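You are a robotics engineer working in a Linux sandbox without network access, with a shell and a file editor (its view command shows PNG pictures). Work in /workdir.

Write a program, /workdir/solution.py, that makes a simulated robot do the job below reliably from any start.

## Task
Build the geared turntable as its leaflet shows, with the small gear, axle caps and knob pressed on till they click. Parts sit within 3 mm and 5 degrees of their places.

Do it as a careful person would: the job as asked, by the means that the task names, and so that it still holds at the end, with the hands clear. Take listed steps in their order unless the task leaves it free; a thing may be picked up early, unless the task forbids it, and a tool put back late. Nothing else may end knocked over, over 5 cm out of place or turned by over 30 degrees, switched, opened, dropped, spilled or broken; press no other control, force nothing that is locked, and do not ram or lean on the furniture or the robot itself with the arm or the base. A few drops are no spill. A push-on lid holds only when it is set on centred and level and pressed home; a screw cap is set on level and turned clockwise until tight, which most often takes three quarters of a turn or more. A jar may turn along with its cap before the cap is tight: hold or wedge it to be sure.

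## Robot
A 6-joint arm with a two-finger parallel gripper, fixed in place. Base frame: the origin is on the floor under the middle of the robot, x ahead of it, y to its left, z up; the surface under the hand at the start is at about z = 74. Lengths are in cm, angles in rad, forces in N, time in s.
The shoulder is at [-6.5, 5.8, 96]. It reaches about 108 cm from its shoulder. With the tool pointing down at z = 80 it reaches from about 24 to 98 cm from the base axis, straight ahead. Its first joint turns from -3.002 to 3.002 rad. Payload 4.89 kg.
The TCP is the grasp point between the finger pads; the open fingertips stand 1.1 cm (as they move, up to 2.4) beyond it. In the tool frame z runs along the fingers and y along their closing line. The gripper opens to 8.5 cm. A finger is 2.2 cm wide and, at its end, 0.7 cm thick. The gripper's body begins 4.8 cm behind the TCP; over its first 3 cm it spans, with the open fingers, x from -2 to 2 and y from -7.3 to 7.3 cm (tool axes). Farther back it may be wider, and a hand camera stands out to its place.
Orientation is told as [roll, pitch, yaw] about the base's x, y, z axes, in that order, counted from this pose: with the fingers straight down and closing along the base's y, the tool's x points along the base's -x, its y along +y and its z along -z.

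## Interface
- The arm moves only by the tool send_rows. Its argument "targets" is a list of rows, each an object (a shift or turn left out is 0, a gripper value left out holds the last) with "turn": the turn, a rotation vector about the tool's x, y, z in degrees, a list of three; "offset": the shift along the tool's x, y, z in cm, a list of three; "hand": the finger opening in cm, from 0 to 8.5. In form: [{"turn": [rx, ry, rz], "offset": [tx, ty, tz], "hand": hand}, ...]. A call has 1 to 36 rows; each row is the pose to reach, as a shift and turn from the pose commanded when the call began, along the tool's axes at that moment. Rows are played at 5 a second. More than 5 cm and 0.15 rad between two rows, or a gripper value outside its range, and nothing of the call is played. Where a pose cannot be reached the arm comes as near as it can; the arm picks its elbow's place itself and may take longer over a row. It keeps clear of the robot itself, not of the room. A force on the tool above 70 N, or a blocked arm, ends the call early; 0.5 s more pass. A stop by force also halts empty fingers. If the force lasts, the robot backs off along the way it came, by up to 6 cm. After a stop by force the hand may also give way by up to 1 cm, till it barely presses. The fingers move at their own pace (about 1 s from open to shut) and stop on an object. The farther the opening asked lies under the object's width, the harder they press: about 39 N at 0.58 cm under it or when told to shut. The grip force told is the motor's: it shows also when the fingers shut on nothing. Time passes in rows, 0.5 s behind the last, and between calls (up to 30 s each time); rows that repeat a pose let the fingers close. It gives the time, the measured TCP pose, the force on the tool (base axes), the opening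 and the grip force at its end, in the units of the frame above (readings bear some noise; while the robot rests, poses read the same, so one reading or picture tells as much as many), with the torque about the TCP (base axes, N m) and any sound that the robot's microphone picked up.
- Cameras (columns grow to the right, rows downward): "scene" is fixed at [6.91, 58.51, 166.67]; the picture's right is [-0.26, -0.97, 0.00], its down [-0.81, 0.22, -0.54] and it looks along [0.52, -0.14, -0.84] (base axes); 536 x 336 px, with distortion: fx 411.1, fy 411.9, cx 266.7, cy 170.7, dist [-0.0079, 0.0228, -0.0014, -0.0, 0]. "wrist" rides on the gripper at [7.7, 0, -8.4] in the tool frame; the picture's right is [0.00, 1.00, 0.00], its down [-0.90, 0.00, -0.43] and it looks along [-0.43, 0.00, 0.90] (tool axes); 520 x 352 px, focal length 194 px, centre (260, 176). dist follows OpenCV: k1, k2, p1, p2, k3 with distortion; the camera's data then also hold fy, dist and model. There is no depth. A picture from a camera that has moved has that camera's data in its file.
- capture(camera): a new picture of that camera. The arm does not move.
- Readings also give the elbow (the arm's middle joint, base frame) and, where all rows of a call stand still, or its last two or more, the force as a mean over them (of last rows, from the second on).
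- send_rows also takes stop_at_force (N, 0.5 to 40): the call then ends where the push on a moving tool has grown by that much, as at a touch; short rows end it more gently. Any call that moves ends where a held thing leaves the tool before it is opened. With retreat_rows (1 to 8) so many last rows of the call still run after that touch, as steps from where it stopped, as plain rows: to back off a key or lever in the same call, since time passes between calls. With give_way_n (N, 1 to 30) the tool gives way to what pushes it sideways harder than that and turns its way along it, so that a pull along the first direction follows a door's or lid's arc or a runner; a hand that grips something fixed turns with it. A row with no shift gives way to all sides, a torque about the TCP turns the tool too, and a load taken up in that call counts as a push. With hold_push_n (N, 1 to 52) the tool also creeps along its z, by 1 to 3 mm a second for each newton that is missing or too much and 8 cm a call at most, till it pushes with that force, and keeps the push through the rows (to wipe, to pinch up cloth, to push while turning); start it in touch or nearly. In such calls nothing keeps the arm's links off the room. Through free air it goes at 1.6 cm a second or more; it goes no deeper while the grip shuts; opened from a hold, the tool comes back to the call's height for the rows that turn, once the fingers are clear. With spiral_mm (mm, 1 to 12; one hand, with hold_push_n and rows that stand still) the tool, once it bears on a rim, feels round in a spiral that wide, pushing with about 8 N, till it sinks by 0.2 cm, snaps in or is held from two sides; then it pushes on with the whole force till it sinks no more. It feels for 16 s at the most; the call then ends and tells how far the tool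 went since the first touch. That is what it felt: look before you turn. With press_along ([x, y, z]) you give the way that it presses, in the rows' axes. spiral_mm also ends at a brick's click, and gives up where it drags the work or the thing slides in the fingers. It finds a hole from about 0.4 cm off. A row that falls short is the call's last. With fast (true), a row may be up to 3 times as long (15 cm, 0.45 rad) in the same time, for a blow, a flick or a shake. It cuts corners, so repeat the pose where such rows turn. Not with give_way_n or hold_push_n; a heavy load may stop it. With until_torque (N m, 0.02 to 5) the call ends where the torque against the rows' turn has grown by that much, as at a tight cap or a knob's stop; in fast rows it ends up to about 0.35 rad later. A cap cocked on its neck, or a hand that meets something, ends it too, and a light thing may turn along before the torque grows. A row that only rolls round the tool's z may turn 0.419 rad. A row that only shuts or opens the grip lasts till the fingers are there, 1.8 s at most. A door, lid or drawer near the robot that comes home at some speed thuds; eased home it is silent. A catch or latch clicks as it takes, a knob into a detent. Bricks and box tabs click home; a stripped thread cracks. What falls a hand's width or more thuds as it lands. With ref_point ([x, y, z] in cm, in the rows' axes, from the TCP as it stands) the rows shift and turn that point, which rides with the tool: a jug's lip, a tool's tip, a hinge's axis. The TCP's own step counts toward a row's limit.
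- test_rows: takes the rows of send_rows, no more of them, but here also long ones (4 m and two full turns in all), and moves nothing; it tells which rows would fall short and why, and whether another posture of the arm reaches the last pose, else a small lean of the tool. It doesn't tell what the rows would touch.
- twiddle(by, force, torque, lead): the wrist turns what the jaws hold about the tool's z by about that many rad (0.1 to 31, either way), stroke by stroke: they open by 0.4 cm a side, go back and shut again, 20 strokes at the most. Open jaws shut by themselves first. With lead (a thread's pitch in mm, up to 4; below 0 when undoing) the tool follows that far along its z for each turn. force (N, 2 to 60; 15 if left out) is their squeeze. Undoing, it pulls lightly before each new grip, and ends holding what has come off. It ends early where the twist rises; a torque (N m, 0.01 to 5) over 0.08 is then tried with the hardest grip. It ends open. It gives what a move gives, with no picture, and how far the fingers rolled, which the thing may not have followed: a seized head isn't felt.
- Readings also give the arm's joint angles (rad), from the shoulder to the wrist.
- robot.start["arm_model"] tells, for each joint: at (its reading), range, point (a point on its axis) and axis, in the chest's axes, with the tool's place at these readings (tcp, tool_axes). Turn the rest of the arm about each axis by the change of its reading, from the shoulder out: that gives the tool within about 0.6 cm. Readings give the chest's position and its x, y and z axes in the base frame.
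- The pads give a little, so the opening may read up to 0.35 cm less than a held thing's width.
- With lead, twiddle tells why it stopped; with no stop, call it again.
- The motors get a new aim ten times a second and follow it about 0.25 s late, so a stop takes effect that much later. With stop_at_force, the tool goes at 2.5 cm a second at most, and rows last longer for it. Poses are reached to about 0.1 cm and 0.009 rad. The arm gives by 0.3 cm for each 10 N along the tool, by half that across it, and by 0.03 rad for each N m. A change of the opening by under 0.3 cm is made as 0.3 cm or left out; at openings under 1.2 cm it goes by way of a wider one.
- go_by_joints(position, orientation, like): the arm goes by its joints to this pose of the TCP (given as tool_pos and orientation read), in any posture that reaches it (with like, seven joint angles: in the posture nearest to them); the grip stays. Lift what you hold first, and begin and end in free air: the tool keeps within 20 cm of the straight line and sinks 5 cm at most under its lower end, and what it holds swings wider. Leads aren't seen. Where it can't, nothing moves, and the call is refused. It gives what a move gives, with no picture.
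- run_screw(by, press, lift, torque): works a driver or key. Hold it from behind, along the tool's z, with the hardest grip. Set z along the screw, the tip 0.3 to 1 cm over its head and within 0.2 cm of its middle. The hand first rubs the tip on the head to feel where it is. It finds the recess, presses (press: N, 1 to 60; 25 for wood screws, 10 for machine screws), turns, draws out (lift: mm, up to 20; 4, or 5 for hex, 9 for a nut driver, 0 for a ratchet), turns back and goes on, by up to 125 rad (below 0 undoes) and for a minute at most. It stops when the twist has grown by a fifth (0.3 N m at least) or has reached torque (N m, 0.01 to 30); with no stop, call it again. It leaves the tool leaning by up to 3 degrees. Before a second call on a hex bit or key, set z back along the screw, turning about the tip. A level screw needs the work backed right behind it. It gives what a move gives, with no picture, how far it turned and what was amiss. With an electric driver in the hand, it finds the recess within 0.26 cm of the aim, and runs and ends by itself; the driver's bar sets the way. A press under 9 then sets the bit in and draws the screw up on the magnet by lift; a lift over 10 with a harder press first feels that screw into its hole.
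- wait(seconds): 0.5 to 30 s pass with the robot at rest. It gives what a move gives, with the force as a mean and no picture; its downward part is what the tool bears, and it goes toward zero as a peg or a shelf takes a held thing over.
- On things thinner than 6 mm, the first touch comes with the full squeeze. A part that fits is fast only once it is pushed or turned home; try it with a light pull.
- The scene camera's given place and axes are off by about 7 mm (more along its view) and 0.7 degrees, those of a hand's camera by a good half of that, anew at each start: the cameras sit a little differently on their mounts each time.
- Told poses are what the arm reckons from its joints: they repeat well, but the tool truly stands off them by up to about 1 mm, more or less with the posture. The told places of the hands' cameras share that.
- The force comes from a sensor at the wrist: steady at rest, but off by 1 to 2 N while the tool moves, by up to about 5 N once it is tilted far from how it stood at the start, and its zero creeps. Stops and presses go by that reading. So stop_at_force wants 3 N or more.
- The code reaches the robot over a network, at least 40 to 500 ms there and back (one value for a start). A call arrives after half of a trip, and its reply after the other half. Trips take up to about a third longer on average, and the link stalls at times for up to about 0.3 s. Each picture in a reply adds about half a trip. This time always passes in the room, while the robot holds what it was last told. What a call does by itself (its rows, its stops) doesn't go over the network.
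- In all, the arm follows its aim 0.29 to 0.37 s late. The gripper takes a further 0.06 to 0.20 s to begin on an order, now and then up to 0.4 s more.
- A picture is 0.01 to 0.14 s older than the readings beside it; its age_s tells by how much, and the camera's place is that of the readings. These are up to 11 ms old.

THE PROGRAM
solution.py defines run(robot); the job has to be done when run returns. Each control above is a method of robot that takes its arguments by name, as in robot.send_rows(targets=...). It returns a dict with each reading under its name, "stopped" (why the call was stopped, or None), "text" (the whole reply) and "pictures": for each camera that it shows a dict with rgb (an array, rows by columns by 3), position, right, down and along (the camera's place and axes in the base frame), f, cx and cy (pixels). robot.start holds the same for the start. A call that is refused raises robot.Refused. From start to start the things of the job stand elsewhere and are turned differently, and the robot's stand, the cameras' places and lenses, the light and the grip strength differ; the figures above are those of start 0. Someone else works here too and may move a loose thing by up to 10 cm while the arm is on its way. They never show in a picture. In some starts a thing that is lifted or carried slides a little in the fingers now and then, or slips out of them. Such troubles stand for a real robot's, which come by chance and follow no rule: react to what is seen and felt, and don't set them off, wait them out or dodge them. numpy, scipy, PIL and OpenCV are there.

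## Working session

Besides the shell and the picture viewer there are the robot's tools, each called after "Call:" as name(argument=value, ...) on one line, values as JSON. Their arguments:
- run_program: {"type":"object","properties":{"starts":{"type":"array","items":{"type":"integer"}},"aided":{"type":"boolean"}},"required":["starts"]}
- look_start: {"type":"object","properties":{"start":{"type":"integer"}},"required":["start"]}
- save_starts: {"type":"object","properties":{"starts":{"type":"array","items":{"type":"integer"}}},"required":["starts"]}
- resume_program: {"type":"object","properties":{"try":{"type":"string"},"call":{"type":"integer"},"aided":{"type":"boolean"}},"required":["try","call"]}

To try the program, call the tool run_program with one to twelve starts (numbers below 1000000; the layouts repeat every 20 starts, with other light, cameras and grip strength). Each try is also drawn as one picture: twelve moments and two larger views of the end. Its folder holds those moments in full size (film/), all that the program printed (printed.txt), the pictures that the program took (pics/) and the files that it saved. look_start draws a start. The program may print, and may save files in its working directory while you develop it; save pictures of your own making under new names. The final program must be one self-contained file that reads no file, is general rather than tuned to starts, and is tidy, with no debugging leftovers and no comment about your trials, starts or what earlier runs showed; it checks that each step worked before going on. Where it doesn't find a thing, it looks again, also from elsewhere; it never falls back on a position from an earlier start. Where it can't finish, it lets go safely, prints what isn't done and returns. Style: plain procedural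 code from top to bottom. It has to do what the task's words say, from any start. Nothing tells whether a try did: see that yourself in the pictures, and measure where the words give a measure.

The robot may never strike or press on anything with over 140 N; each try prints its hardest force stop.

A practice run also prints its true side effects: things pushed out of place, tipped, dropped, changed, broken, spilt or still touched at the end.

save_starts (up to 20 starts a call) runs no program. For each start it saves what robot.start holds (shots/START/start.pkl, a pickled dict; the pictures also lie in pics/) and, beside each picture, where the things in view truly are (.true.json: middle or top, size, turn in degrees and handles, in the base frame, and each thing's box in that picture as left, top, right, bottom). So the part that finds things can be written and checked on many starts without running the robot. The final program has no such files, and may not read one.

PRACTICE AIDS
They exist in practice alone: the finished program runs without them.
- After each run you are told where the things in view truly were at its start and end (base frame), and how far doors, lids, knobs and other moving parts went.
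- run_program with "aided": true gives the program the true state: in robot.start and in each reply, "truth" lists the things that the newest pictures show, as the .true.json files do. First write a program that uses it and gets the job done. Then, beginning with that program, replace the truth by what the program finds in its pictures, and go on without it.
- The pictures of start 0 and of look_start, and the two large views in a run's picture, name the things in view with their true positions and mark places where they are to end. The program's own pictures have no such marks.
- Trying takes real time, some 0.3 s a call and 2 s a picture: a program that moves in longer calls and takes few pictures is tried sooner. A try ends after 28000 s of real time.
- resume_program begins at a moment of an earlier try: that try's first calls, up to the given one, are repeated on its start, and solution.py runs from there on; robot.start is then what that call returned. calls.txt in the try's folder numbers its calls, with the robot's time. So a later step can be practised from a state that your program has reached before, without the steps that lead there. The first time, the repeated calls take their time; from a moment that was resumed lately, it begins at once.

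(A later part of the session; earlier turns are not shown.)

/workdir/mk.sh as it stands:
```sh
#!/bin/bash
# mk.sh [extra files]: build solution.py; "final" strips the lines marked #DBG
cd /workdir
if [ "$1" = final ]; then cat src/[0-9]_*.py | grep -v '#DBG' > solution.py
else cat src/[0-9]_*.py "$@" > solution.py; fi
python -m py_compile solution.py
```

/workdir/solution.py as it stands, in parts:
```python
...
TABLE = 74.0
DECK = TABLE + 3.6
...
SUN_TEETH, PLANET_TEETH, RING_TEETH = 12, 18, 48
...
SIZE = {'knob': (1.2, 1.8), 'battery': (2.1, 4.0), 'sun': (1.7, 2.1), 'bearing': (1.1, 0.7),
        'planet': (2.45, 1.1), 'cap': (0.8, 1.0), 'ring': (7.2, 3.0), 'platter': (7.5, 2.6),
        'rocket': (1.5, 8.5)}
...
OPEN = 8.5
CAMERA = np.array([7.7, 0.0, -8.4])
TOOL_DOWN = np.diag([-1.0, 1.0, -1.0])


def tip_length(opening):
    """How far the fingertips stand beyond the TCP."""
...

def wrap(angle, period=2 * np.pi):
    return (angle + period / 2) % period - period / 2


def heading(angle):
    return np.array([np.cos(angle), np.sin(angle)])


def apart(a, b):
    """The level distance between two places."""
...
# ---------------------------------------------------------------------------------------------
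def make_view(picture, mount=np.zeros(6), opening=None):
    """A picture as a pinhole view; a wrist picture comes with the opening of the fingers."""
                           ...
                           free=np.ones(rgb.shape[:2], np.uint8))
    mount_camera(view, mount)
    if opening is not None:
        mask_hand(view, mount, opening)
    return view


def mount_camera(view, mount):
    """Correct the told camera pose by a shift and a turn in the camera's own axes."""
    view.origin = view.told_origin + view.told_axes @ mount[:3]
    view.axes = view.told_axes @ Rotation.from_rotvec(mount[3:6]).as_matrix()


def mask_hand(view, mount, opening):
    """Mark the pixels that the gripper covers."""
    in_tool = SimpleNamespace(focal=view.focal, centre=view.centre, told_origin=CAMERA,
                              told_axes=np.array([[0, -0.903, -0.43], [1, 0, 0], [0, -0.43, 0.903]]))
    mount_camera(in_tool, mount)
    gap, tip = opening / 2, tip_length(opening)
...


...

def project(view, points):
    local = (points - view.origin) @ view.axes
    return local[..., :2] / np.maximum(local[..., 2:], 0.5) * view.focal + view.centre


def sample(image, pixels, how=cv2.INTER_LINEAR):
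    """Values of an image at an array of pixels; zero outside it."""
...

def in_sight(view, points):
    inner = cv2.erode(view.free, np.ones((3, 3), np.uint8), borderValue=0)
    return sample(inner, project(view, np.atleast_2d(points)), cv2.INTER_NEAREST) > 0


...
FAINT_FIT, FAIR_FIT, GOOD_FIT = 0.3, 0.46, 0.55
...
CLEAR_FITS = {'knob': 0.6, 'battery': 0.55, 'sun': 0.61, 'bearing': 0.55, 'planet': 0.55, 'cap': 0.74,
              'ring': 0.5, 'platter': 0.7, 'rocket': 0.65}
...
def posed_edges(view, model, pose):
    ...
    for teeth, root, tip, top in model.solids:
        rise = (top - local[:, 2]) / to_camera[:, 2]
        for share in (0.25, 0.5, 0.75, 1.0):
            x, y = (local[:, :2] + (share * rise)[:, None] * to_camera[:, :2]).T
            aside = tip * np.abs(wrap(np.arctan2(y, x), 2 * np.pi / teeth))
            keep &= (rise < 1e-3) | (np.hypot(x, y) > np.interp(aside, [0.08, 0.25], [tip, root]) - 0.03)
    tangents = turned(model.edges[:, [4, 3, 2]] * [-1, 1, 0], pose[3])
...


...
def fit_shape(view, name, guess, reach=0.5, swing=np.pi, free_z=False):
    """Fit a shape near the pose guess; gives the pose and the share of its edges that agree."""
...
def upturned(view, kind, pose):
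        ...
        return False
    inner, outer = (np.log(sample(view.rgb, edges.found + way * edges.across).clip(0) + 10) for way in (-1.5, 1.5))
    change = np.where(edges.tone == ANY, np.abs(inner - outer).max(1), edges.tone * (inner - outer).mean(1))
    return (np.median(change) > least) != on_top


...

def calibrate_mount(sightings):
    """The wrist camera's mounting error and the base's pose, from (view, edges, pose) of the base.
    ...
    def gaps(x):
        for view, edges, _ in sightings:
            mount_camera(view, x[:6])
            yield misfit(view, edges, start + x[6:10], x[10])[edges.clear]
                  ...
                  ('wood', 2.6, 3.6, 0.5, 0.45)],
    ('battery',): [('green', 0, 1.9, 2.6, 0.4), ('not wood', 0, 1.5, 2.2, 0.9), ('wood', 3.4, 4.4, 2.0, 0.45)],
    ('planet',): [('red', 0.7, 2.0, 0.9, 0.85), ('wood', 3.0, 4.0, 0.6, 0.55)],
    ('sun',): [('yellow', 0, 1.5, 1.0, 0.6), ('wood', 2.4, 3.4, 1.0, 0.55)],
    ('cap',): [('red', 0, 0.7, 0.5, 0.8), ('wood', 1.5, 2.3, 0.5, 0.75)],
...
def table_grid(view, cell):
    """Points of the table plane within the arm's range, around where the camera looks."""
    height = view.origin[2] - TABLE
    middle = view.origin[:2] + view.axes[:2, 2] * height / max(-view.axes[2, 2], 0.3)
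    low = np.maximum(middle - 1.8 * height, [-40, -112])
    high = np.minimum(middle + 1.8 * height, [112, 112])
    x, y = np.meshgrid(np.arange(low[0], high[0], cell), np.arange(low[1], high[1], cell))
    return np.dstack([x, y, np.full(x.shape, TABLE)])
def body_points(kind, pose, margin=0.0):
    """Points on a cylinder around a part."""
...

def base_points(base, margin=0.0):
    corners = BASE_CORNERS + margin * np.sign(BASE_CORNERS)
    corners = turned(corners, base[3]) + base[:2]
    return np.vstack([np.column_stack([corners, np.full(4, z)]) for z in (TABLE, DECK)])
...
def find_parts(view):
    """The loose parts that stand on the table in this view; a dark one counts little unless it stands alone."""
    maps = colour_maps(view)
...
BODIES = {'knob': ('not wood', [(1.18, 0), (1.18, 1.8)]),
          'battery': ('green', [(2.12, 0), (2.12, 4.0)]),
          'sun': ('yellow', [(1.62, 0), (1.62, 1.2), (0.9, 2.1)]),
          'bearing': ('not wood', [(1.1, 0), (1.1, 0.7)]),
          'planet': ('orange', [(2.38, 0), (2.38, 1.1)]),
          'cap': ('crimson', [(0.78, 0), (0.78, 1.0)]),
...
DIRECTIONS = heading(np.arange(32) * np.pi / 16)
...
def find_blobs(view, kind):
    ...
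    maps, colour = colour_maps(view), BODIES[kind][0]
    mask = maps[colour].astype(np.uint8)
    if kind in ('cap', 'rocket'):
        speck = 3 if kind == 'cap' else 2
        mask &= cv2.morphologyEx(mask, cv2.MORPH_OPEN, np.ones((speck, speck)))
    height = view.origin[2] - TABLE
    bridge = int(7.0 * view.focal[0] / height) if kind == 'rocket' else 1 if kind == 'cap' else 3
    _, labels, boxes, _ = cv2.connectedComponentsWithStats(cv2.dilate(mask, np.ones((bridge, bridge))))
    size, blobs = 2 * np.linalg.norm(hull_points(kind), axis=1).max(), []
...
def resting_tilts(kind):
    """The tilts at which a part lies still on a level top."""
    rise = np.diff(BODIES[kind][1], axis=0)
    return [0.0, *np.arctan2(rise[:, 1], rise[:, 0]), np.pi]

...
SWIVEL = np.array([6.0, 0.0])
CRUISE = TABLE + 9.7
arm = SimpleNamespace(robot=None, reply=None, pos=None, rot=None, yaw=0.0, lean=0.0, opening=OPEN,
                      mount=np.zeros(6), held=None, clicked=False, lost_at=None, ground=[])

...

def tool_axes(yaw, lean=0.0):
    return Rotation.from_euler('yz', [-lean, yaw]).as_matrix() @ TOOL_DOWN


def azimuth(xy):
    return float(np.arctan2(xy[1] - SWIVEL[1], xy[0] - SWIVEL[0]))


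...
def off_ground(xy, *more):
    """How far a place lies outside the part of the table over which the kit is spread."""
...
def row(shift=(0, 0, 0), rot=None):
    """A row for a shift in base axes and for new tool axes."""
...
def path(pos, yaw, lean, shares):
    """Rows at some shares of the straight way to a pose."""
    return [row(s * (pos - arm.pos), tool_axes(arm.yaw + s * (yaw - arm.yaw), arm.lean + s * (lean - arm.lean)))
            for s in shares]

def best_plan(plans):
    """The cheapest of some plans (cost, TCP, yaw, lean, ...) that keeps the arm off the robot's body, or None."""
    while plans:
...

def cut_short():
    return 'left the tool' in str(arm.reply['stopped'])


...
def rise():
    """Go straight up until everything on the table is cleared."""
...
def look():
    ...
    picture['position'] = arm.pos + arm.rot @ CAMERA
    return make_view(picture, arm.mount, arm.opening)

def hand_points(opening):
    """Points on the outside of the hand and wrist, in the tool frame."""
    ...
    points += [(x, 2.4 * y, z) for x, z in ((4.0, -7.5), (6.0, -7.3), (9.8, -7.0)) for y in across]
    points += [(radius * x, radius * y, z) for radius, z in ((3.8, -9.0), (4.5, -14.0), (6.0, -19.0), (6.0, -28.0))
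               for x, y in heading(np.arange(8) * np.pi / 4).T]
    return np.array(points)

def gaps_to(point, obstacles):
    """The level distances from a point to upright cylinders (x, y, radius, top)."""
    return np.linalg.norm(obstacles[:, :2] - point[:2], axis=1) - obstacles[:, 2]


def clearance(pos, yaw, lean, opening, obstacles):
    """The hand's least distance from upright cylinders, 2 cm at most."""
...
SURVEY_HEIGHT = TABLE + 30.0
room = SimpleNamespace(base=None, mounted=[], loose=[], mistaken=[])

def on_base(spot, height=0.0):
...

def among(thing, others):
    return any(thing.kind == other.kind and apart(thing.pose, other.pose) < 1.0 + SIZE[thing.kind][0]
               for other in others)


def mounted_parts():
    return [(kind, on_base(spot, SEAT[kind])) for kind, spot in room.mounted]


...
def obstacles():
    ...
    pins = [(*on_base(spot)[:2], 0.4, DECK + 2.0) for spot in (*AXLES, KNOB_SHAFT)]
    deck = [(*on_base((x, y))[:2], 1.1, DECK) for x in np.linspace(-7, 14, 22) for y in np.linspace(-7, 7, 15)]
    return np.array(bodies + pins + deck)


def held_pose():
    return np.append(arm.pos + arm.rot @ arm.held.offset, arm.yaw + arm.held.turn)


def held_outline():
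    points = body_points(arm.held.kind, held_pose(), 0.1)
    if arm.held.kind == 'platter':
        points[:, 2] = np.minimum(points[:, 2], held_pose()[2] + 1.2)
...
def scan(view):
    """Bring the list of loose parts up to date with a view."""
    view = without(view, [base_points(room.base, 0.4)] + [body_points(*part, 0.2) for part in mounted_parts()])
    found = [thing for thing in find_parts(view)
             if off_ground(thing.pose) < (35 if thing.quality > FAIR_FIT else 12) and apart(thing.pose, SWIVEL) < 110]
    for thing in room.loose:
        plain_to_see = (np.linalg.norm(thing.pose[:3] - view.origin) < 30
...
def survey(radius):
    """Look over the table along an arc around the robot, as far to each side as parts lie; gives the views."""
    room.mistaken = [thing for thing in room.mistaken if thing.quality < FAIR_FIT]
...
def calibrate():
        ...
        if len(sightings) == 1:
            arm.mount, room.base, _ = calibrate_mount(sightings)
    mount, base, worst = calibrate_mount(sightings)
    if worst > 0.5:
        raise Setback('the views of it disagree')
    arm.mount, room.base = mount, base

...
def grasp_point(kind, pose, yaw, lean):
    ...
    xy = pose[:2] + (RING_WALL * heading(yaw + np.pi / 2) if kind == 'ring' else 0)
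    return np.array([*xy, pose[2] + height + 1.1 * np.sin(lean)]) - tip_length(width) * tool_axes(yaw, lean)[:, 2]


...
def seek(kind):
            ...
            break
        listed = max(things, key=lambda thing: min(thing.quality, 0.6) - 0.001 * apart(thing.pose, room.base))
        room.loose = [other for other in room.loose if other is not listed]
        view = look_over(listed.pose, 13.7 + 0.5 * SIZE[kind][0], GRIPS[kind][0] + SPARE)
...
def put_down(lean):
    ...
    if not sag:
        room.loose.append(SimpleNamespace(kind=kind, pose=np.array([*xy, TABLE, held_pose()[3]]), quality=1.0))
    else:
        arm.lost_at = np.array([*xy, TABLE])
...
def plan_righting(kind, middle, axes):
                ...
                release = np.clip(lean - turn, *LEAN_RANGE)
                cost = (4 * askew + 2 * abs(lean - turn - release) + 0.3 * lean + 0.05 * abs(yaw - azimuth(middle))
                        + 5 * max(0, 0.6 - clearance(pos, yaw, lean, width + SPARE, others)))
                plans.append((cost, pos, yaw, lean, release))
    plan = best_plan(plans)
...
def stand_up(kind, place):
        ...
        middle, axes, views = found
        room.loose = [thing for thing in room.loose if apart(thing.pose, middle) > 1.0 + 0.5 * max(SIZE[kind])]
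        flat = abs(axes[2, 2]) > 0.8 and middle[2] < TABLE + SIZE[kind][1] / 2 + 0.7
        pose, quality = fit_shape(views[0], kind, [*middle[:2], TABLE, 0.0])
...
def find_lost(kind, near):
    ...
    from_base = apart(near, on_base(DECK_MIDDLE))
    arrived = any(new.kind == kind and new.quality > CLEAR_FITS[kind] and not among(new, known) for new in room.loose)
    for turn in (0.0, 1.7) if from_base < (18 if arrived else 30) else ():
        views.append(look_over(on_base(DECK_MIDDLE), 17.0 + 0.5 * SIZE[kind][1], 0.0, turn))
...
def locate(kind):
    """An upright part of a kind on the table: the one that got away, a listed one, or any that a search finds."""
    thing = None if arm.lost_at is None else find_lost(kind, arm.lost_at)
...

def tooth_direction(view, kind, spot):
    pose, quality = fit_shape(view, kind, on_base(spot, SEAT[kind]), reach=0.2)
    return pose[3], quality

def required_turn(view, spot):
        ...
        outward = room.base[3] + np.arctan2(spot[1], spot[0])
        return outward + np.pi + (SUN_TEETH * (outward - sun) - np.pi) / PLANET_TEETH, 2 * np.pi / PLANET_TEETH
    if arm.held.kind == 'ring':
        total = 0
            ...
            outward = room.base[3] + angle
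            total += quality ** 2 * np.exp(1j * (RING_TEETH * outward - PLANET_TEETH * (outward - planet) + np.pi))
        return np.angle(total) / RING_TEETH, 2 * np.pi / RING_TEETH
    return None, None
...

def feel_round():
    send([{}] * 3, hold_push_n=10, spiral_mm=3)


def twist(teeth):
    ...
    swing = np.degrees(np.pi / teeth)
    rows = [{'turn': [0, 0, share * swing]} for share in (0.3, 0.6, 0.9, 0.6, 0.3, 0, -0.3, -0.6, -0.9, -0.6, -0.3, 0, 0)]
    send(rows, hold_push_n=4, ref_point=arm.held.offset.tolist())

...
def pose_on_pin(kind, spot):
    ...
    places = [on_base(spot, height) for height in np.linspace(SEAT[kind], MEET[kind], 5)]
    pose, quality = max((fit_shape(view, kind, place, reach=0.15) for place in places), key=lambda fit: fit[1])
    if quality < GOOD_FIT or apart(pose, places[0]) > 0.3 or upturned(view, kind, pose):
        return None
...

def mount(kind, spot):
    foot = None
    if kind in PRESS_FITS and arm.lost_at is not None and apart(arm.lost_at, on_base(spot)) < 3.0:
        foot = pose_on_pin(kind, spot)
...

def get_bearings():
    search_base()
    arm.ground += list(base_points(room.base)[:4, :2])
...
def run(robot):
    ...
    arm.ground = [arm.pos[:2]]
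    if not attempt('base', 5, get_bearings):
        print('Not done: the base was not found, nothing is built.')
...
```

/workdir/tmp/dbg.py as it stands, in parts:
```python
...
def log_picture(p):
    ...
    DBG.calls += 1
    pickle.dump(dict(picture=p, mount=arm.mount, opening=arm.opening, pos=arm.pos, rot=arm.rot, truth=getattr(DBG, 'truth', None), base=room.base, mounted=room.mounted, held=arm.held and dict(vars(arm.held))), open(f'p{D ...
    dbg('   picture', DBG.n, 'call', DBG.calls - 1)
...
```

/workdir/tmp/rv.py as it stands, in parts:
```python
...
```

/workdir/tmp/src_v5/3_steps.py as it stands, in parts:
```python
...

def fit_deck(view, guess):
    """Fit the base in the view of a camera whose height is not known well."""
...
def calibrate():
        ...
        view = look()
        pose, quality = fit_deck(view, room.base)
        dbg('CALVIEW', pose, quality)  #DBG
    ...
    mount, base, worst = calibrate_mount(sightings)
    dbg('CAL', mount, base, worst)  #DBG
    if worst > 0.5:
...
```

```bash
cd /workdir/tmp && cat > e4.py <<'E'
from ed import *
import re
# ---- head
sub(H,'''def wrap(angle, period=2 * np.pi):
''','''def wrap(angle, period=2 * np.pi):
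    """The angle nearest to zero that differs from this one by whole periods."""
''')
sub(H,'''def heading(angle):
''','''def heading(angle):
    """The level unit vector at an angle."""
''')
# ---- vision
sub(V,'def make_view(picture, mount=np.zeros(6), opening=None):','def make_view(picture, correction=np.zeros(6), opening=None):')
sub(V,'''    mount_camera(view, mount)
    if opening is not None:
        mask_hand(view, mount, opening)''','''    place_camera(view, correction)
    if opening is not None:
        mask_hand(view, correction, opening)''')
sub(V,'def mount_camera(view, mount):','def place_camera(view, correction):')
sub(V,'view.told_axes @ mount[:3]','view.told_axes @ correction[:3]')
sub(V,'from_rotvec(mount[3:6])','from_rotvec(correction[3:6])')
sub(V,'def mask_hand(view, mount, opening):','def mask_hand(view, correction, opening):')
sub(V,'''    in_tool = SimpleNamespace(focal=view.focal, centre=view.centre, told_origin=CAMERA,
                              told_axes=np.array([[0, -0.903, -0.43], [1, 0, 0], [0, -0.43, 0.903]]))
    mount_camera(in_tool, mount)''','''    in_tool = SimpleNamespace(focal=view.focal, centre=view.centre, told_origin=CAMERA, told_axes=CAMERA_AXES)
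    place_camera(in_tool, correction)''')
sub(H,'''CAMERA = np.array([7.7, 0.0, -8.4])
''','''CAMERA = np.array([7.7, 0.0, -8.4])
CAMERA_AXES = np.array([[0, -0.903, -0.43], [1, 0, 0], [0, -0.43, 0.903]])
''')
sub(V,'mount_camera(view, x[:6])','place_camera(view, x[:6])')
sub(V,'''def project(view, points):
''','''def project(view, points):
    """The pixels at which a view shows some points."""
''')
sub(V,'''def in_sight(view, points):
''','''def in_sight(view, points):
    """Which points lie in the unmasked part of a view."""
''')
sub(V,'''        rise = (top - local[:, 2]) / to_camera[:, 2]
''','''        depth = (top - local[:, 2]) / to_camera[:, 2]
''')
sub(V,'(share * rise)[:, None]','(share * depth)[:, None]')
sub(V,'keep &= (rise < 1e-3)','keep &= (depth < 1e-3)')
sub(V,'''    inner, outer = (np.log(sample(view.rgb, edges.found + way * edges.across).clip(0) + 10) for way in (-1.5, 1.5))
''','''    inner, outer = (np.log(sample(view.rgb, edges.found + way * edges.across).clip(0) + 10)
                    for way in (-1.5, 1.5))
''')
sub(V,'''    ('battery',): [('green', 0, 1.9, 2.6, 0.4), ('not wood', 0, 1.5, 2.2, 0.9), ('wood', 3.4, 4.4, 2.0, 0.45)],
''','''    ('battery',): [('green', 0, 1.9, 2.6, 0.4), ('not wood', 0, 1.5, 2.2, 0.9),
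                   ('wood', 3.4, 4.4, 2.0, 0.45)],
''')
sub(V,'"""The loose parts that stand on the table in this view; a dark one counts little unless it stands alone."""',
 '"""The loose parts that a view shows on the table; a dark one counts little unless it stands alone."""')
sub(V,'''def base_points(base, margin=0.0):
''','''def base_points(base, margin=0.0):
    """The corners of a box around the base."""
''')
sub(V,'''    rise = np.diff(BODIES[kind][1], axis=0)
    return [0.0, *np.arctan2(rise[:, 1], rise[:, 0]), np.pi]''','''    flanks = np.diff(BODIES[kind][1], axis=0)
    return [0.0, *np.arctan2(flanks[:, 1], flanks[:, 0]), np.pi]''')
sub(V,'''    mask = maps[colour].astype(np.uint8)
    if kind in ('cap', 'rocket'):
        speck = 3 if kind == 'cap' else 2
        mask &= cv2.morphologyEx(mask, cv2.MORPH_OPEN, np.ones((speck, speck)))
    height = view.origin[2] - TABLE
    bridge = int(7.0 * view.focal[0] / height) if kind == 'rocket' else 1 if kind == 'cap' else 3
''','''    height = view.origin[2] - TABLE
    speck, bridge = {'cap': (3, 1), 'rocket': (2, int(7.0 * view.focal[0] / height))}.get(kind, (1, 3))
    mask = maps[colour].astype(np.uint8)
    mask &= cv2.morphologyEx(mask, cv2.MORPH_OPEN, np.ones((speck, speck)))
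''')
# ---- motion
sub(M,'mount=np.zeros(6), held=None','correction=np.zeros(6), held=None')
sub(M,'make_view(picture, arm.mount, arm.opening)','make_view(picture, arm.correction, arm.opening)')
sub(M,'''arm = SimpleNamespace(''','''# held: the part in the fingers; lost_at: where a part got away; ground: places where the kit has lain.
arm = SimpleNamespace(''')
sub(M,'''def tool_axes(yaw, lean=0.0):
''','''def tool_axes(yaw, lean=0.0):
    """The tool's axes as the columns of a matrix."""
''')
sub(M,'''def azimuth(xy):
''','''def azimuth(xy):
    """The direction of a place from the arm's first joint."""
''')
sub(M,'''    return [row(s * (pos - arm.pos), tool_axes(arm.yaw + s * (yaw - arm.yaw), arm.lean + s * (lean - arm.lean)))
            for s in shares]''','''    shift, turn, tilt = pos - arm.pos, yaw - arm.yaw, lean - arm.lean
    return [row(s * shift, tool_axes(arm.yaw + s * turn, arm.lean + s * tilt)) for s in shares]''')
sub(M,'''"""The cheapest of some plans (cost, TCP, yaw, lean, ...) that keeps the arm off the robot's body, or None."""''',
 '''"""The cheapest plan (cost, TCP, yaw, lean, ...) that keeps the arm off the robot's body, or None."""''')
sub(M,'''    points += [(radius * x, radius * y, z) for radius, z in ((3.8, -9.0), (4.5, -14.0), (6.0, -19.0), (6.0, -28.0))
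               for x, y in heading(np.arange(8) * np.pi / 4).T]''','''    wrist = [(3.8, -9.0), (4.5, -14.0), (6.0, -19.0), (6.0, -28.0)]
    points += [(radius * x, radius * y, z) for radius, z in wrist for x, y in DIRECTIONS.T[::4]]''')
sub(M,'''def cut_short():
''','''def cut_short():
    """Whether the last call ended because something left the fingers."""
''')
sub(M,'''def gaps_to(point, obstacles):''','''def gaps_to(point, cylinders):''')
sub(M,'np.linalg.norm(obstacles[:, :2] - point[:2], axis=1) - obstacles[:, 2]','np.linalg.norm(cylinders[:, :2] - point[:2], axis=1) - cylinders[:, 2]')
redo(M,'clearance','''
def clearance(pos, yaw, lean, opening, cylinders):
    """The hand's least distance from upright cylinders, 2 cm at most."""
    points = pos + hand_points(opening) @ tool_axes(yaw, lean).T
    span = np.linalg.norm(points[:, :2] - pos[:2], axis=1).max() + 2.0
    near = cylinders[(cylinders[:, 3] > points[:, 2].min()) & (gaps_to(pos, cylinders) < span)]
    aside = np.linalg.norm(points[:, None, :2] - near[:, :2], axis=2) - near[:, 2]
    return float(np.maximum(aside, points[:, 2:] - near[:, 3]).min(initial=2.0))
''')
# ---- steps
sub(S,'''room = SimpleNamespace(''','''# mistaken: sightings that proved to be something else when seen from near by.
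room = SimpleNamespace(''')
sub(S,'''def among(thing, others):
''','''def among(thing, others):
    """Whether a list has a part of this kind at about this place."""
''')
sub(S,'''def mounted_parts():
''','''def mounted_parts():
    """The kind and the pose of each part that is mounted."""
''')
sub(S,'''    deck = [(*on_base((x, y))[:2], 1.1, DECK) for x in np.linspace(-7, 14, 22) for y in np.linspace(-7, 7, 15)]
''','''    deck = [(*on_base((x, y))[:2], 1.1, DECK) for x in range(-7, 15) for y in range(-7, 8)]
''')
sub(S,'''def held_pose():
''','''def held_pose():
    """The pose of the held part's foot."""
''')
sub(S,'''def held_outline():
''','''def held_outline():
    """Points around the held part, for masking it out."""
''')
sub(S,'''    view = without(view, [base_points(room.base, 0.4)] + [body_points(*part, 0.2) for part in mounted_parts()])
    found = [thing for thing in find_parts(view)
             if off_ground(thing.pose) < (35 if thing.quality > FAIR_FIT else 12) and apart(thing.pose, SWIVEL) < 110]
''','''    built = [base_points(room.base, 0.4)] + [body_points(*part, 0.2) for part in mounted_parts()]
    view = without(view, built)
    found = [thing for thing in find_parts(view) if apart(thing.pose, SWIVEL) < 110
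             and off_ground(thing.pose) < (35 if thing.quality > FAIR_FIT else 12)]
''')
sub(S,'"""Look over the table along an arc around the robot, as far to each side as parts lie; gives the views."""',
 '"""Look over the table along an arc, as far to each side as parts lie; gives the views."""')
sub(S,'arm.mount, room.base, _ = calibrate_mount(sightings)','arm.correction, room.base, _ = fit_camera(sightings)')
sub(S,'mount, base, worst = calibrate_mount(sightings)','correction, base, worst = fit_camera(sightings)')
sub(S,"dbg('CAL', mount, base, worst)","dbg('CAL', correction, base, worst)")
sub(S,'arm.mount, room.base = mount, base','arm.correction, room.base = correction, base')
sub(V,'def calibrate_mount(sightings):','def fit_camera(sightings):')
sub(S,'''    return np.array([*xy, pose[2] + height + 1.1 * np.sin(lean)]) - tip_length(width) * tool_axes(yaw, lean)[:, 2]
''','''    tips = np.array([*xy, pose[2] + height + 1.1 * np.sin(lean)])
    return tips - tip_length(width) * tool_axes(yaw, lean)[:, 2]
''')
sub(S,'''        listed = max(things, key=lambda thing: min(thing.quality, 0.6) - 0.001 * apart(thing.pose, room.base))
''','''        listed = max(things, key=lambda one: min(one.quality, 0.6) - 0.001 * apart(one.pose, room.base))
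''')
sub(S,'''        room.loose.append(SimpleNamespace(kind=kind, pose=np.array([*xy, TABLE, held_pose()[3]]), quality=1.0))
''','''        pose = np.array([*xy, TABLE, held_pose()[3]])
        room.loose.append(SimpleNamespace(kind=kind, pose=pose, quality=1.0))
''')
sub(S,'''                cost = (4 * askew + 2 * abs(lean - turn - release) + 0.3 * lean + 0.05 * abs(yaw - azimuth(middle))
                        + 5 * max(0, 0.6 - clearance(pos, yaw, lean, width + SPARE, others)))
''','''                gap = clearance(pos, yaw, lean, width + SPARE, others)
                cost = (4 * askew + 2 * abs(lean - turn - release) + 5 * max(0, 0.6 - gap)
                        + 0.3 * lean + 0.05 * abs(yaw - azimuth(middle)))
''')
sub(S,'''        room.loose = [thing for thing in room.loose if apart(thing.pose, middle) > 1.0 + 0.5 * max(SIZE[kind])]
''','''        room.loose = [other for other in room.loose if apart(other.pose, middle) > 1 + max(SIZE[kind]) / 2]
''')
sub(S,'''    arrived = any(new.kind == kind and new.quality > CLEAR_FITS[kind] and not among(new, known) for new in room.loose)
''','''    arrived = any(thing.kind == kind and thing.quality > CLEAR_FITS[kind] and not among(thing, known)
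                  for thing in room.loose)
''')
sub(S,'"""An upright part of a kind on the table: the one that got away, a listed one, or any that a search finds."""',
 '"""An upright part of a kind: the one that got away, a listed one, or any that a search finds."""')
sub(S,'''        return outward + np.pi + (SUN_TEETH * (outward - sun) - np.pi) / PLANET_TEETH, 2 * np.pi / PLANET_TEETH
''','''        mesh = SUN_TEETH * (outward - sun) - np.pi
        return outward + np.pi + mesh / PLANET_TEETH, 2 * np.pi / PLANET_TEETH
''')
sub(S,'''            total += quality ** 2 * np.exp(1j * (RING_TEETH * outward - PLANET_TEETH * (outward - planet) + np.pi))
''','''            mesh = RING_TEETH * outward - PLANET_TEETH * (outward - planet) + np.pi
            total += quality ** 2 * np.exp(1j * mesh)
''')
sub(S,'''    rows = [{'turn': [0, 0, share * swing]} for share in (0.3, 0.6, 0.9, 0.6, 0.3, 0, -0.3, -0.6, -0.9, -0.6, -0.3, 0, 0)]
''','''    rows = [{'turn': [0, 0, 0.3 * step * swing]} for step in (1, 2, 3, 2, 1, 0, -1, -2, -3, -2, -1, 0, 0)]
''')
sub(S,'''    pose, quality = max((fit_shape(view, kind, place, reach=0.15) for place in places), key=lambda fit: fit[1])
''','''    fits = [fit_shape(view, kind, place, reach=0.15) for place in places]
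    pose, quality = max(fits, key=lambda fit: fit[1])
''')
sub(S,'''def tooth_direction(view, kind, spot):
''','''def tooth_direction(view, kind, spot):
    """The direction of a tooth of a mounted gear, and how well the gear was seen."""
''')
sub(S,'''def feel_round():
''','''def feel_round():
    """Spiral under a light push until the held part sinks."""
''')
sub(S,'''def mount(kind, spot):
''','''def mount(kind, spot):
    """One step of the leaflet; a part that an earlier attempt left on its pin is only pressed home."""
''')
sub(S,'''def get_bearings():
''','''def survey_kit():
    """Find the base, calibrate the wrist camera on it and list the loose parts."""
''')
sub(S,"5, get_bearings)","5, survey_kit)")
sub('/workdir/tmp/dbg.py','mount=arm.mount','mount=arm.correction')
E
python e4.py && cd .. && ./mk.sh final && python tmp/lint.py | tr '\n' ';'; awk 'length>110 {print FNR": "$0}' solution.py; grep -n "arm.mount\|mount_camera\|calibrate_mount" solution.py
```

```text
unused top set();   no doc: circle;   no doc: polygon;   no doc: square;   no doc: plainly_upright;   no doc: set_hand;   no doc: height_over_seat;   no doc: run;lines 1626 >120 0 >110 0 >100 52;
```

```bash
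cd /workdir && ./mk.sh tmp/dbg.py tmp/exp6.py
```

```text
(no output)
```

Call:
run_program(starts=[32,33,37], aided=true)

```text
start 32: the program ran to its end; ended at 1241 s after 531 calls; force stops 0; side effects: none; picture: runs/023_start32/film.png
truly, at the start (base frame, cm): turntable base middle [59.5, 13.6, 76.8], turned 105.0 degrees; battery middle [81.4, 44.0, 76.0], turned -7.0 degrees; axle bearing middle [48.2, 27.3, 74.3], turned 82.0 degrees; planet gear middle [77.4, 22.9, 74.5], turned 107.0 degrees; axle bearing middle [39.2, 59.4, 74.3], turned 92.0 degrees; planet gear middle [69.6, 38.6, 74.5], turned -151.0 degrees; axle bearing middle [62.1, 61.7, 74.3], turned -76.0 degrees; planet gear middle [49.9, 40.2, 74.5], turned -179.0 degrees; ring gear middle [95.7, 8.0, 75.5], turned -54.0 degrees; platter middle [90.4, 29.7, 75.3], turned -42.0 degrees; model rocket middle [55.4, 47.8, 78.2], turned -117.0 degrees; axle cap middle [72.4, 46.0, 74.5], turned -165.0 degrees; axle cap middle [52.0, 30.2, 74.5], turned 124.0 degrees; small gear middle [48.5, 51.1, 75.0], turned 119.0 degrees; speed knob middle [80.1, 15.3, 74.9], turned -55.0 degrees
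truly, at the end (base frame, cm): turntable base middle [59.4, 13.6, 76.8], turned 105.0 degrees; battery middle [53.9, 20.6, 78.0], turned 105.0 degrees; ring gear middle [60.3, 10.2, 79.1], turned -94.0 degrees; platter middle [60.4, 10.3, 81.3], turned -52.0 degrees; model rocket middle [60.4, 10.3, 85.4], turned -135.0 degrees; speed knob middle [61.7, 22.8, 78.7], turned -44.0 degrees
battery: it slipped out of the fingers
planet: it slipped out of the fingers
rocket: it slipped out of the fingers
The turntable is built.

start 33: the program ran to its end; ended at 56 s after 25 calls; force stops 0; side effects: none; picture: runs/023_start33/film.png
truly, at the start (base frame, cm): turntable base middle [59.3, -7.4, 76.8], turned 148.0 degrees; battery middle [77.8, -9.4, 76.0], turned 110.0 degrees; axle bearing middle [74.7, 22.3, 74.3], turned 114.0 degrees; planet gear middle [57.0, 15.4, 74.5], turned 106.0 degrees; axle bearing middle [72.0, 17.4, 74.3], turned -18.0 degrees; planet gear middle [94.5, -4.5, 74.5], turned 166.0 degrees; axle bearing middle [88.3, 27.4, 74.3], turned -29.0 degrees; planet gear middle [86.9, 10.4, 74.5], turned 43.0 degrees; ring gear middle [66.6, -39.8, 75.5], turned 17.0 degrees; platter middle [88.5, -25.8, 75.3], turned -101.0 degrees; model rocket middle [75.6, 11.1, 78.2], turned -145.0 degrees; axle cap middle [80.9, 31.6, 74.5], turned -64.0 degrees; axle cap middle [67.6, 12.6, 74.5], turned -145.0 degrees; axle cap middle [95.9, 14.8, 74.5], turned 92.0 degrees; small gear middle [80.3, -0.1, 75.0], turned -124.0 degrees; speed knob middle [76.5, -18.2, 74.9], turned 64.0 degrees
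truly, at the end (base frame, cm): turntable base middle [59.3, -7.4, 76.8], turned 148.0 degrees; battery middle [77.8, -9.4, 76.0], turned 110.0 degrees; axle bearing middle [74.7, 22.3, 74.3], turned 114.0 degrees; planet gear middle [57.0, 15.4, 74.5], turned 106.0 degrees; axle bearing middle [72.0, 17.4, 74.3], turned -18.0 degrees; planet gear middle [94.5, -4.5, 74.5], turned 166.0 degrees; axle bearing middle [88.3, 27.4, 74.3], turned -29.0 degrees; planet gear middle [86.9, 10.4, 74.5], turned 43.0 degrees; ring gear middle [66.6, -39.8, 75.5], turned 17.0 degrees; platter middle [88.5, -25.8, 75.3], turned -101.0 degrees; model rocket middle [75.6, 11.1, 78.2], turned -145.0 degrees; axle cap middle [80.9, 31.6, 74.5], turned -64.0 degrees; axle cap middle [67.6, 12.6, 74.5], turned -145.0 degrees; axle cap middle [95.9, 14.8, 74.5], turned 92.0 degrees; small gear middle [80.3, -0.1, 75.0], turned -124.0 degrees; speed knob middle [76.5, -18.2, 74.9], turned 64.0 degrees
base: it is not where it was
base: it is not where it was
base: it is not where it was
base: it is not where it was
base: it is not where it was
Not done: the base was not found, nothing is built.

start 37: the program ran to its end; ended at 1184 s after 570 calls; force stops 0; side effects: none; picture: runs/023_start37/film.png
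truly, at the start (base frame, cm): turntable base middle [30.0, -50.2, 76.8], turned -21.0 degrees; battery middle [37.5, -70.3, 76.0], turned 69.0 degrees; axle bearing middle [81.4, -39.3, 74.3], turned -19.0 degrees; planet gear middle [77.5, -50.8, 74.5], turned -41.0 degrees; axle bearing middle [48.2, -39.6, 74.3], turned -173.0 degrees; planet gear middle [58.8, -44.6, 74.5], turned -48.0 degrees; axle bearing middle [63.0, -67.4, 74.3], turned -91.0 degrees; planet gear middle [57.9, -55.2, 74.5], turned -4.0 degrees; ring gear middle [12.9, -71.2, 75.5], turned -24.0 degrees; platter middle [51.0, -74.3, 75.3], turned -131.0 degrees; model rocket middle [74.1, -40.5, 78.2], turned -148.0 degrees; axle cap middle [68.6, -44.2, 74.5], turned 109.0 degrees; axle cap middle [54.4, -37.5, 74.5], turned -175.0 degrees; axle cap middle [54.5, -49.1, 74.5], turned -161.0 degrees; small gear middle [66.8, -28.2, 75.0], turned -94.0 degrees; speed knob middle [43.3, -41.2, 74.9], turned 31.0 degrees
truly, at the end (base frame, cm): turntable base middle [30.0, -50.2, 76.8], turned -21.0 degrees; battery middle [39.0, -50.1, 78.0], turned 158.0 degrees; ring gear middle [26.6, -48.8, 79.1], turned -77.0 degrees; platter middle [26.6, -48.8, 81.3], turned -134.0 degrees; model rocket middle [26.5, -48.8, 85.4], turned 176.0 degrees; speed knob middle [36.1, -57.5, 78.7], turned 1.0 degrees
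knob: it slipped out of the fingers
bearing: it slipped out of the fingers
planet: it slipped out of the fingers
planet: it slipped out of the fingers
ring: it slipped out of the fingers
platter: it slipped out of the fingers
The turntable is built.
```

```bash
cd /workdir && cut -c1-190 runs/023_start33/log.txt | head -40; echo; grep -m8 "CAL" runs/022_start33/log.txt; head -12 runs/022_start33/log.txt | cut -c1-190; ls runs/023_start33 runs/023_start33/pics
```

```text
   . 0.0 [56.04, -0.85, 107.27] [0.0, 0.0, 0.0] F [0.0, 0.0, 0.0] T [0.0, 0.0, 0.0] w 8.52 0.0 
   . 5.1 [59.59, -12.69, 101.97] [0.003, -0.002, -0.431] F [0.0, 0.4, 0.2] T [-0.05, 0.0, 0.01] w 2.0 0.1 
   picture 1 call 3
CALVIEW [62.383 -9.219 77.009  2.59 ] 0.46987951807228917
SETBACK base it is not where it was
   . 10.9 [59.6, -12.66, 101.98] [-0.005, 0.0, -0.431] F [0.3, 0.3, 0.4] T [-0.05, 0.05, 0.01] w 2.0 0.1 
   picture 2 call 5
MAP batt(78,-9) bear(72,18) bear(75,23) bear(54,6) cap(67,13) knob(77,-18) knob(73,-7) plan(57,16) plan(87,11) plat(89,-25) ring(67,-40) rock(76,12) sun(80,0)
   . 16.2 [59.51, -12.75, 101.97] [0.004, -0.001, -0.431] F [0.7, 0.5, 0.1] T [-0.06, 0.11, 0.01] w 2.0 0.0 
   picture 3 call 8
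CALVIEW [62.009 -9.677 79.358  2.586] 0.39156626506024095
SETBACK base it is not where it was
   . 21.8 [59.52, -12.75, 101.97] [0.004, -0.001, -0.431] F [0.9, 0.3, 0.5] T [-0.04, 0.12, 0.0] w 2.0 0.0 
   picture 4 call 10
MAP batt(78,-9) bear(75,23) bear(72,18) bear(54,6) cap(67,13) knob(77,-18) knob(73,-7) plan(57,16) plan(87,11) plat(89,-25) ring(67,-40) rock(76,12) sun(80,0)
   . 27.5 [59.5, -12.64, 102.06] [-0.005, 0.0, -0.44] F [0.7, 0.1, -0.1] T [-0.02, 0.11, -0.01] w 2.0 0.1 
   picture 5 call 13
CALVIEW [62.007 -9.665 79.382  2.586] 0.4126506024096386
SETBACK base it is not where it was
   . 33.1 [59.5, -12.64, 102.06] [-0.005, 0.0, -0.44] F [0.7, -0.3, -0.5] T [0.03, 0.1, 0.0] w 2.0 0.0 
   picture 6 call 15
MAP batt(78,-9) bear(72,18) bear(75,23) bear(54,6) cap(67,13) knob(77,-18) knob(54,5) knob(73,-7) plan(57,16) plan(87,11) plat(89,-25) ring(67,-40) rock(76,12) sun(80,0)
   . 38.7 [59.57, -12.69, 101.95] [0.004, -0.002, -0.431] F [-0.2, 0.0, -0.4] T [-0.01, -0.02, 0.01] w 2.0 0.1 
   picture 7 call 18
CALVIEW [62.025 -9.648 79.278  2.586] 0.3885542168674699
SETBACK base it is not where it was
   . 44.2 [59.57, -12.69, 101.96] [0.004, -0.002, -0.431] F [0.7, 0.1, 0.0] T [-0.04, 0.1, 0.01] w 2.0 0.1 
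   picture 8 call 20
MAP batt(78,-9) bear(75,23) bear(72,18) bear(74,-6) bear(54,6) cap(67,13) knob(77,-18) knob(54,5) knob(73,-7) plan(57,16) plan(87,11) plat(89,-25) ring(67,-40) rock(76,12) sun(80,0)
   . 49.6 [59.57, -12.71, 102.08] [-0.005, 0.0, -0.431] F [0.4, 0.6, -0.5] T [-0.1, 0.07, 0.01] w 2.0 0.1 
   picture 9 call 23
CALVIEW [61.658 -9.597 77.98   2.59 ] 0.3433734939759036
SETBACK base it is not where it was
   . 55.3 [59.57, -12.71, 102.08] [-0.005, 0.0, -0.431] F [0.2, 0.7, -0.5] T [-0.12, 0.04, 0.0] w 2.0 0.0 
   picture 10 call 25
MAP batt(78,-9) bear(72,18) bear(75,23) bear(74,-6) bear(54,6) cap(67,13) knob(77,-18) knob(54,5) knob(73,-7) plan(57,16) plan(87,11) plat(89,-25) ring(67,-40) rock(76,12) sun(80,0)

CALVIEW [62.181 -9.046 77.527  2.59 ] 0.5843373493975904
CALVIEW [62.414 -9.136 77.584  2.588] 0.9939759036144579
CALVIEW [62.344 -9.024 77.528  2.589] 0.9964285714285714
CALVIEW [62.037 -9.232 77.547  2.59 ] 0.9922480620155039
CALVIEW [62.138 -9.433 77.529  2.589] 1.0
CAL [-0.04   0.161  0.285  0.001 -0.005  0.   ] [62.262 -9.249 77.6    2.587] 0.20618739419974463
   . 0.0 [56.04, -0.85, 107.27] [0.0, 0.0, 0.0] F [0.0, 0.0, 0.0] T [0.0, 0.0, 0.0] w 8.52 0.0 
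   . 5.0 [59.57, -12.67, 102.03] [0.003, -0.002, -0.433] F [0.5, 0.6, 0.3] T [-0.08, 0.07, 0.0] w 2.0 0.1 
   picture 1 call 3
CALVIEW [62.181 -9.046 77.527  2.59 ] 0.5843373493975904
   . 14.3 [61.62, -9.97, 96.97] [-0.001, -0.003, -2.058] F [-0.1, -0.3, 0.3] T [0.05, -0.02, 0.02] w 2.0 0.1 
   picture 2 call 5
CALVIEW [62.414 -9.136 77.584  2.588] 0.9939759036144579
   . 18.0 [62.46, -14.1, 86.44] [0.003, 0.0, -1.564] F [-0.2, 0.2, 0.0] T [-0.02, -0.02, 0.01] w 2.0 0.1 
   picture 3 call 7
CALVIEW [62.344 -9.024 77.528  2.589] 0.9964285714285714
   . 24.5 [63.32, -8.84, 86.53] [0.0, 0.003, 0.241] F [0.1, -0.4, 0.1] T [0.05, 0.0, -0.01] w 2.0 0.0 
   picture 4 call 9
runs/023_start33:
calls.txt
film
film.png
log.txt
p001.pkl
p002.pkl
p003.pkl
p004.pkl
p005.pkl
p006.pkl
p007.pkl
p008.pkl
p009.pkl
p010.pkl
pics
printed.txt
solution.py

runs/023_start33/pics:
000_scene.json
000_scene.png
000_wrist.json
000_wrist.png
001_scene.json
001_scene.png
003_wrist.json
003_wrist.png
007_wrist.json
007_wrist.png
008_scene.json
008_scene.png
010_wrist.json
010_wrist.png
013_wrist.json
013_wrist.png
014_scene.json
014_scene.png
016_wrist.json
016_wrist.png
019_wrist.json
019_wrist.png
020_scene.json
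020_scene.png
022_wrist.json
022_wrist.png
025_wrist.json
025_wrist.png
026_scene.json
026_scene.png
028_wrist.json
028_wrist.png
031_wrist.json
031_wrist.png
```

```bash
cd /workdir/tmp && cat > t_b33.py <<'E'
from rv import *
v=rv('023_start33',1)
P=np.array([62.262,-9.249,77.6,2.587])
print(s.fit_shape(v,'base',P,free_z=True))
a=cv2.resize(v.rgb.astype(np.uint8)[:,:,::-1],None,fx=1.6,fy=1.6)
b=show(v,'base',s.fit_shape(v,'base',P,free_z=True)[0],k=3)
b=cv2.resize(b,(a.shape[0],a.shape[0]))
cv2.imwrite('o.png',np.hstack([a,b]))
E
python t_b33.py; for f in ../runs/0{16,17,18,19,20,21,22,23}_*/log.txt; do grep -m5 CALVIEW $f | awk '{printf "%.2f ", $NF}'; echo $(basename $(dirname $f)); done | sort -n | head -20
```

```text
(array([62.088, -8.966, 77.888,  2.589]), 0.9759036144578314)
0.47 0.39 0.41 0.39 0.34 023_start33
0.58 0.99 1.00 0.99 1.00 022_start33
0.89 0.94 0.96 0.95 0.96 019_start4
0.89 0.95 0.99 0.90 0.95 021_start29
0.89 0.98 0.98 0.94 0.99 021_start22
0.92 0.99 0.99 0.93 0.99 021_start27
0.92 1.00 0.99 0.95 0.99 020_start7
0.93 0.98 0.32 0.95 0.97 018_start18
0.93 0.98 0.99 0.98 1.00 019_start18
0.93 0.99 1.00 0.97 0.99 021_start25
0.93 1.00 0.99 0.99 1.00 016_start13
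0.94 0.96 0.99 0.96 0.99 022_start32
0.94 0.96 0.99 0.96 1.00 023_start32
0.94 0.98 1.00 0.97 0.99 021_start21
0.94 0.99 0.99 0.94 0.99 016_start10
0.96 0.98 0.96 0.97 0.97 022_start36
0.96 0.98 0.98 0.91 0.99 016_start9
0.96 0.98 0.99 0.92 0.99 020_start9
0.96 0.99 0.99 0.91 0.99 021_start28
0.96 1.00 1.00 0.94 0.99 020_start12
```

View /workdir/tmp/o.png

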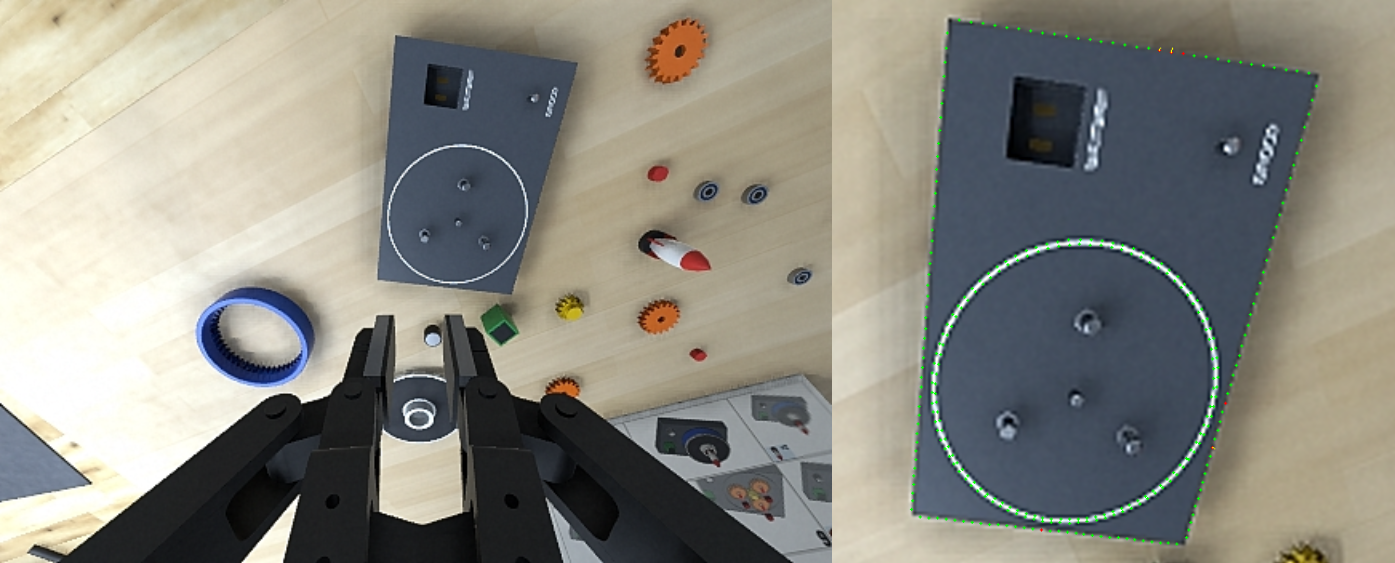

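```bash
cd /workdir/tmp && cat > t_b33.py <<'E'
from rv import *
for n in (1,3,5,9):
    v=rv('023_start33',n)
    g=v.d['base']; print('guess',g)
    for h in (0,.7,-.7,1.4,-1.4):
        p,q=s.fit_shape(v,'base',g+[0,0,h,0],reach=3.0,swing=.06,free_z=True)
        p2,q2=s.fit_shape(v,'base',p,reach=.5,swing=.02,free_z=True)
        print('  ',h,p,round(q,2),p2,round(q2,2))
    print('  find',s.find_base(v))
E
python t_b33.py
```

```text
guess [ 59.548 -12.695  77.6     2.561]
   0 [61.722 -9.536 77.967  2.59 ] 0.37 [62.088 -8.966 77.887  2.589] 0.98
   0.7 [61.677 -9.446 78.144  2.54 ] 0.26 [62.088 -8.966 77.891  2.589] 0.98
   -0.7 [61.898 -9.812 77.249  2.595] 0.24 [62.088 -8.966 77.886  2.589] 0.98
   1.4 [62.013 -9.665 79.262  2.586] 0.4 [61.648 -8.991 78.567  2.589] 0.52
   -1.4 [62.383 -9.219 77.009  2.59 ] 0.47 [62.088 -8.966 77.891  2.589] 0.98
  find (array([62.122, -8.936, 77.6  ,  2.588]), 0.7379518072289156)
guess [ 59.536 -12.689  77.6     2.562]
   0 [61.685 -9.596 77.986  2.592] 0.34 [62.088 -8.969 77.891  2.589] 0.99
   0.7 [61.676 -9.598 78.063  2.597] 0.31 [62.087 -8.969 77.891  2.589] 0.99
   -0.7 [61.896 -9.767 77.313  2.595] 0.23 [62.087 -8.969 77.892  2.589] 0.99
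   1.4 [62.009 -9.677 79.358  2.586] 0.39 [61.544 -9.226 79.049  2.589] 0.38
   -1.4 [ 62.123 -10.094  76.62    2.592] 0.24 [62.115 -8.987 77.791  2.591] 0.62
  find (array([62.123, -8.946, 77.6  ,  2.588]), 0.7048192771084337)
guess [ 59.546 -12.7    77.6     2.561]
   0 [61.703 -9.549 77.99   2.589] 0.36 [62.081 -8.947 77.889  2.589] 0.98
   0.7 [61.703 -9.555 78.039  2.589] 0.36 [62.081 -8.947 77.888  2.589] 0.98
   -0.7 [61.894 -9.41  77.687  2.548] 0.26 [62.081 -8.947 77.89   2.589] 0.98
   1.4 [62.007 -9.665 79.382  2.586] 0.41 [61.597 -9.353 79.251  2.587] 0.36
   -1.4 [61.33  -9.661 76.756  2.589] 0.24 [62.079 -8.947 77.803  2.59 ] 0.6
  find (array([62.12 , -8.918, 77.6  ,  2.588]), 0.7048192771084337)
guess [ 59.52  -12.68   77.6     2.562]
   0 [61.658 -9.597 77.98   2.59 ] 0.34 [62.072 -8.947 77.903  2.588] 0.98
   0.7 [61.968 -9.167 77.925  2.568] 0.31 [62.071 -8.947 77.904  2.589] 0.98
   -0.7 [61.869 -9.761 77.315  2.592] 0.27 [62.071 -8.946 77.903  2.588] 0.98
   1.4 [61.123 -9.689 78.753  2.591] 0.26 [62.071 -8.946 77.901  2.589] 0.97
   -1.4 [ 62.146 -10.151  76.45    2.597] 0.25 [62.111 -8.975 77.767  2.592] 0.63
  find (array([62.105, -8.918, 77.6  ,  2.588]), 0.7228915662650602)
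```

```bash
cd /workdir/tmp && cat > e5.py <<'E'
from ed import *
redo(S,'fit_deck','''
def fit_deck(view):
    """Fit the base in the view of a camera whose height is not known well.

    It is looked for near its known place, and then anywhere in the view.
    """
    best = (room.base, 0.0)
    for anywhere in (False, True):
        guess = find_base(view)[0] if anywhere else room.base
        for height in () if guess is None else (0.0, 0.7, -0.7, 1.4, -1.4):
            pose, _ = fit_shape(view, 'base', guess + [0, 0, height, 0], reach=3.0, swing=0.06, free_z=True)
            best = max(best, fit_shape(view, 'base', pose, swing=0.02, free_z=True), key=lambda fit: fit[1])
            if best[1] > 0.8:
                return best
    return best
''')
sub(S,'fit_deck(view, room.base)','fit_deck(view)')
E
python e5.py && cd .. && ./mk.sh tmp/dbg.py; cd tmp; cat > t_b33.py <<'E'
from rv import *
import time
for n in (1,3,5,9):
    v=rv('023_start33',n)
    for d in ([0,0,0,0],[-4,-3,0,.1],[0,0,0,np.pi]):
        s.room.base=v.d['base']+d; t=time.time(); print(s.fit_deck(v),round(time.time()-t,1))
E
python t_b33.py; ls ../shots | wc -l; ls ../shots/0 ../shots/0/pics; grep -l find_base *.py
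```

```text
(array([62.088, -8.966, 77.887,  2.589]), 0.9759036144578314) 0.8
(array([62.087, -8.966, 77.891,  2.589]), 0.9759036144578314) 7.4
(array([62.087, -8.966, 77.891,  2.589]), 0.9759036144578314) 7.2
(array([62.088, -8.969, 77.891,  2.589]), 0.9939759036144579) 0.7
(array([62.089, -8.97 , 77.889,  2.589]), 0.9728915662650602) 7.3
(array([62.089, -8.97 , 77.889,  2.589]), 0.9728915662650602) 7.6
(array([62.081, -8.947, 77.889,  2.589]), 0.9789156626506024) 0.7
(array([62.081, -8.947, 77.89 ,  2.589]), 0.9759036144578314) 7.5
(array([62.081, -8.947, 77.89 ,  2.589]), 0.9759036144578314) 7.5
(array([62.072, -8.947, 77.903,  2.588]), 0.9789156626506024) 0.7
(array([62.072, -8.946, 77.903,  2.589]), 0.9759036144578314) 7.6
(array([62.072, -8.946, 77.903,  2.589]), 0.9759036144578314) 7.2
20
../shots/0:
pics
start.pkl

../shots/0/pics:
000_scene.json
000_scene.png
000_scene.true.json
000_wrist.json
000_wrist.png
000_wrist.true.json
e5.py
exp1.py
exp1lib.py
t_lay.py
```

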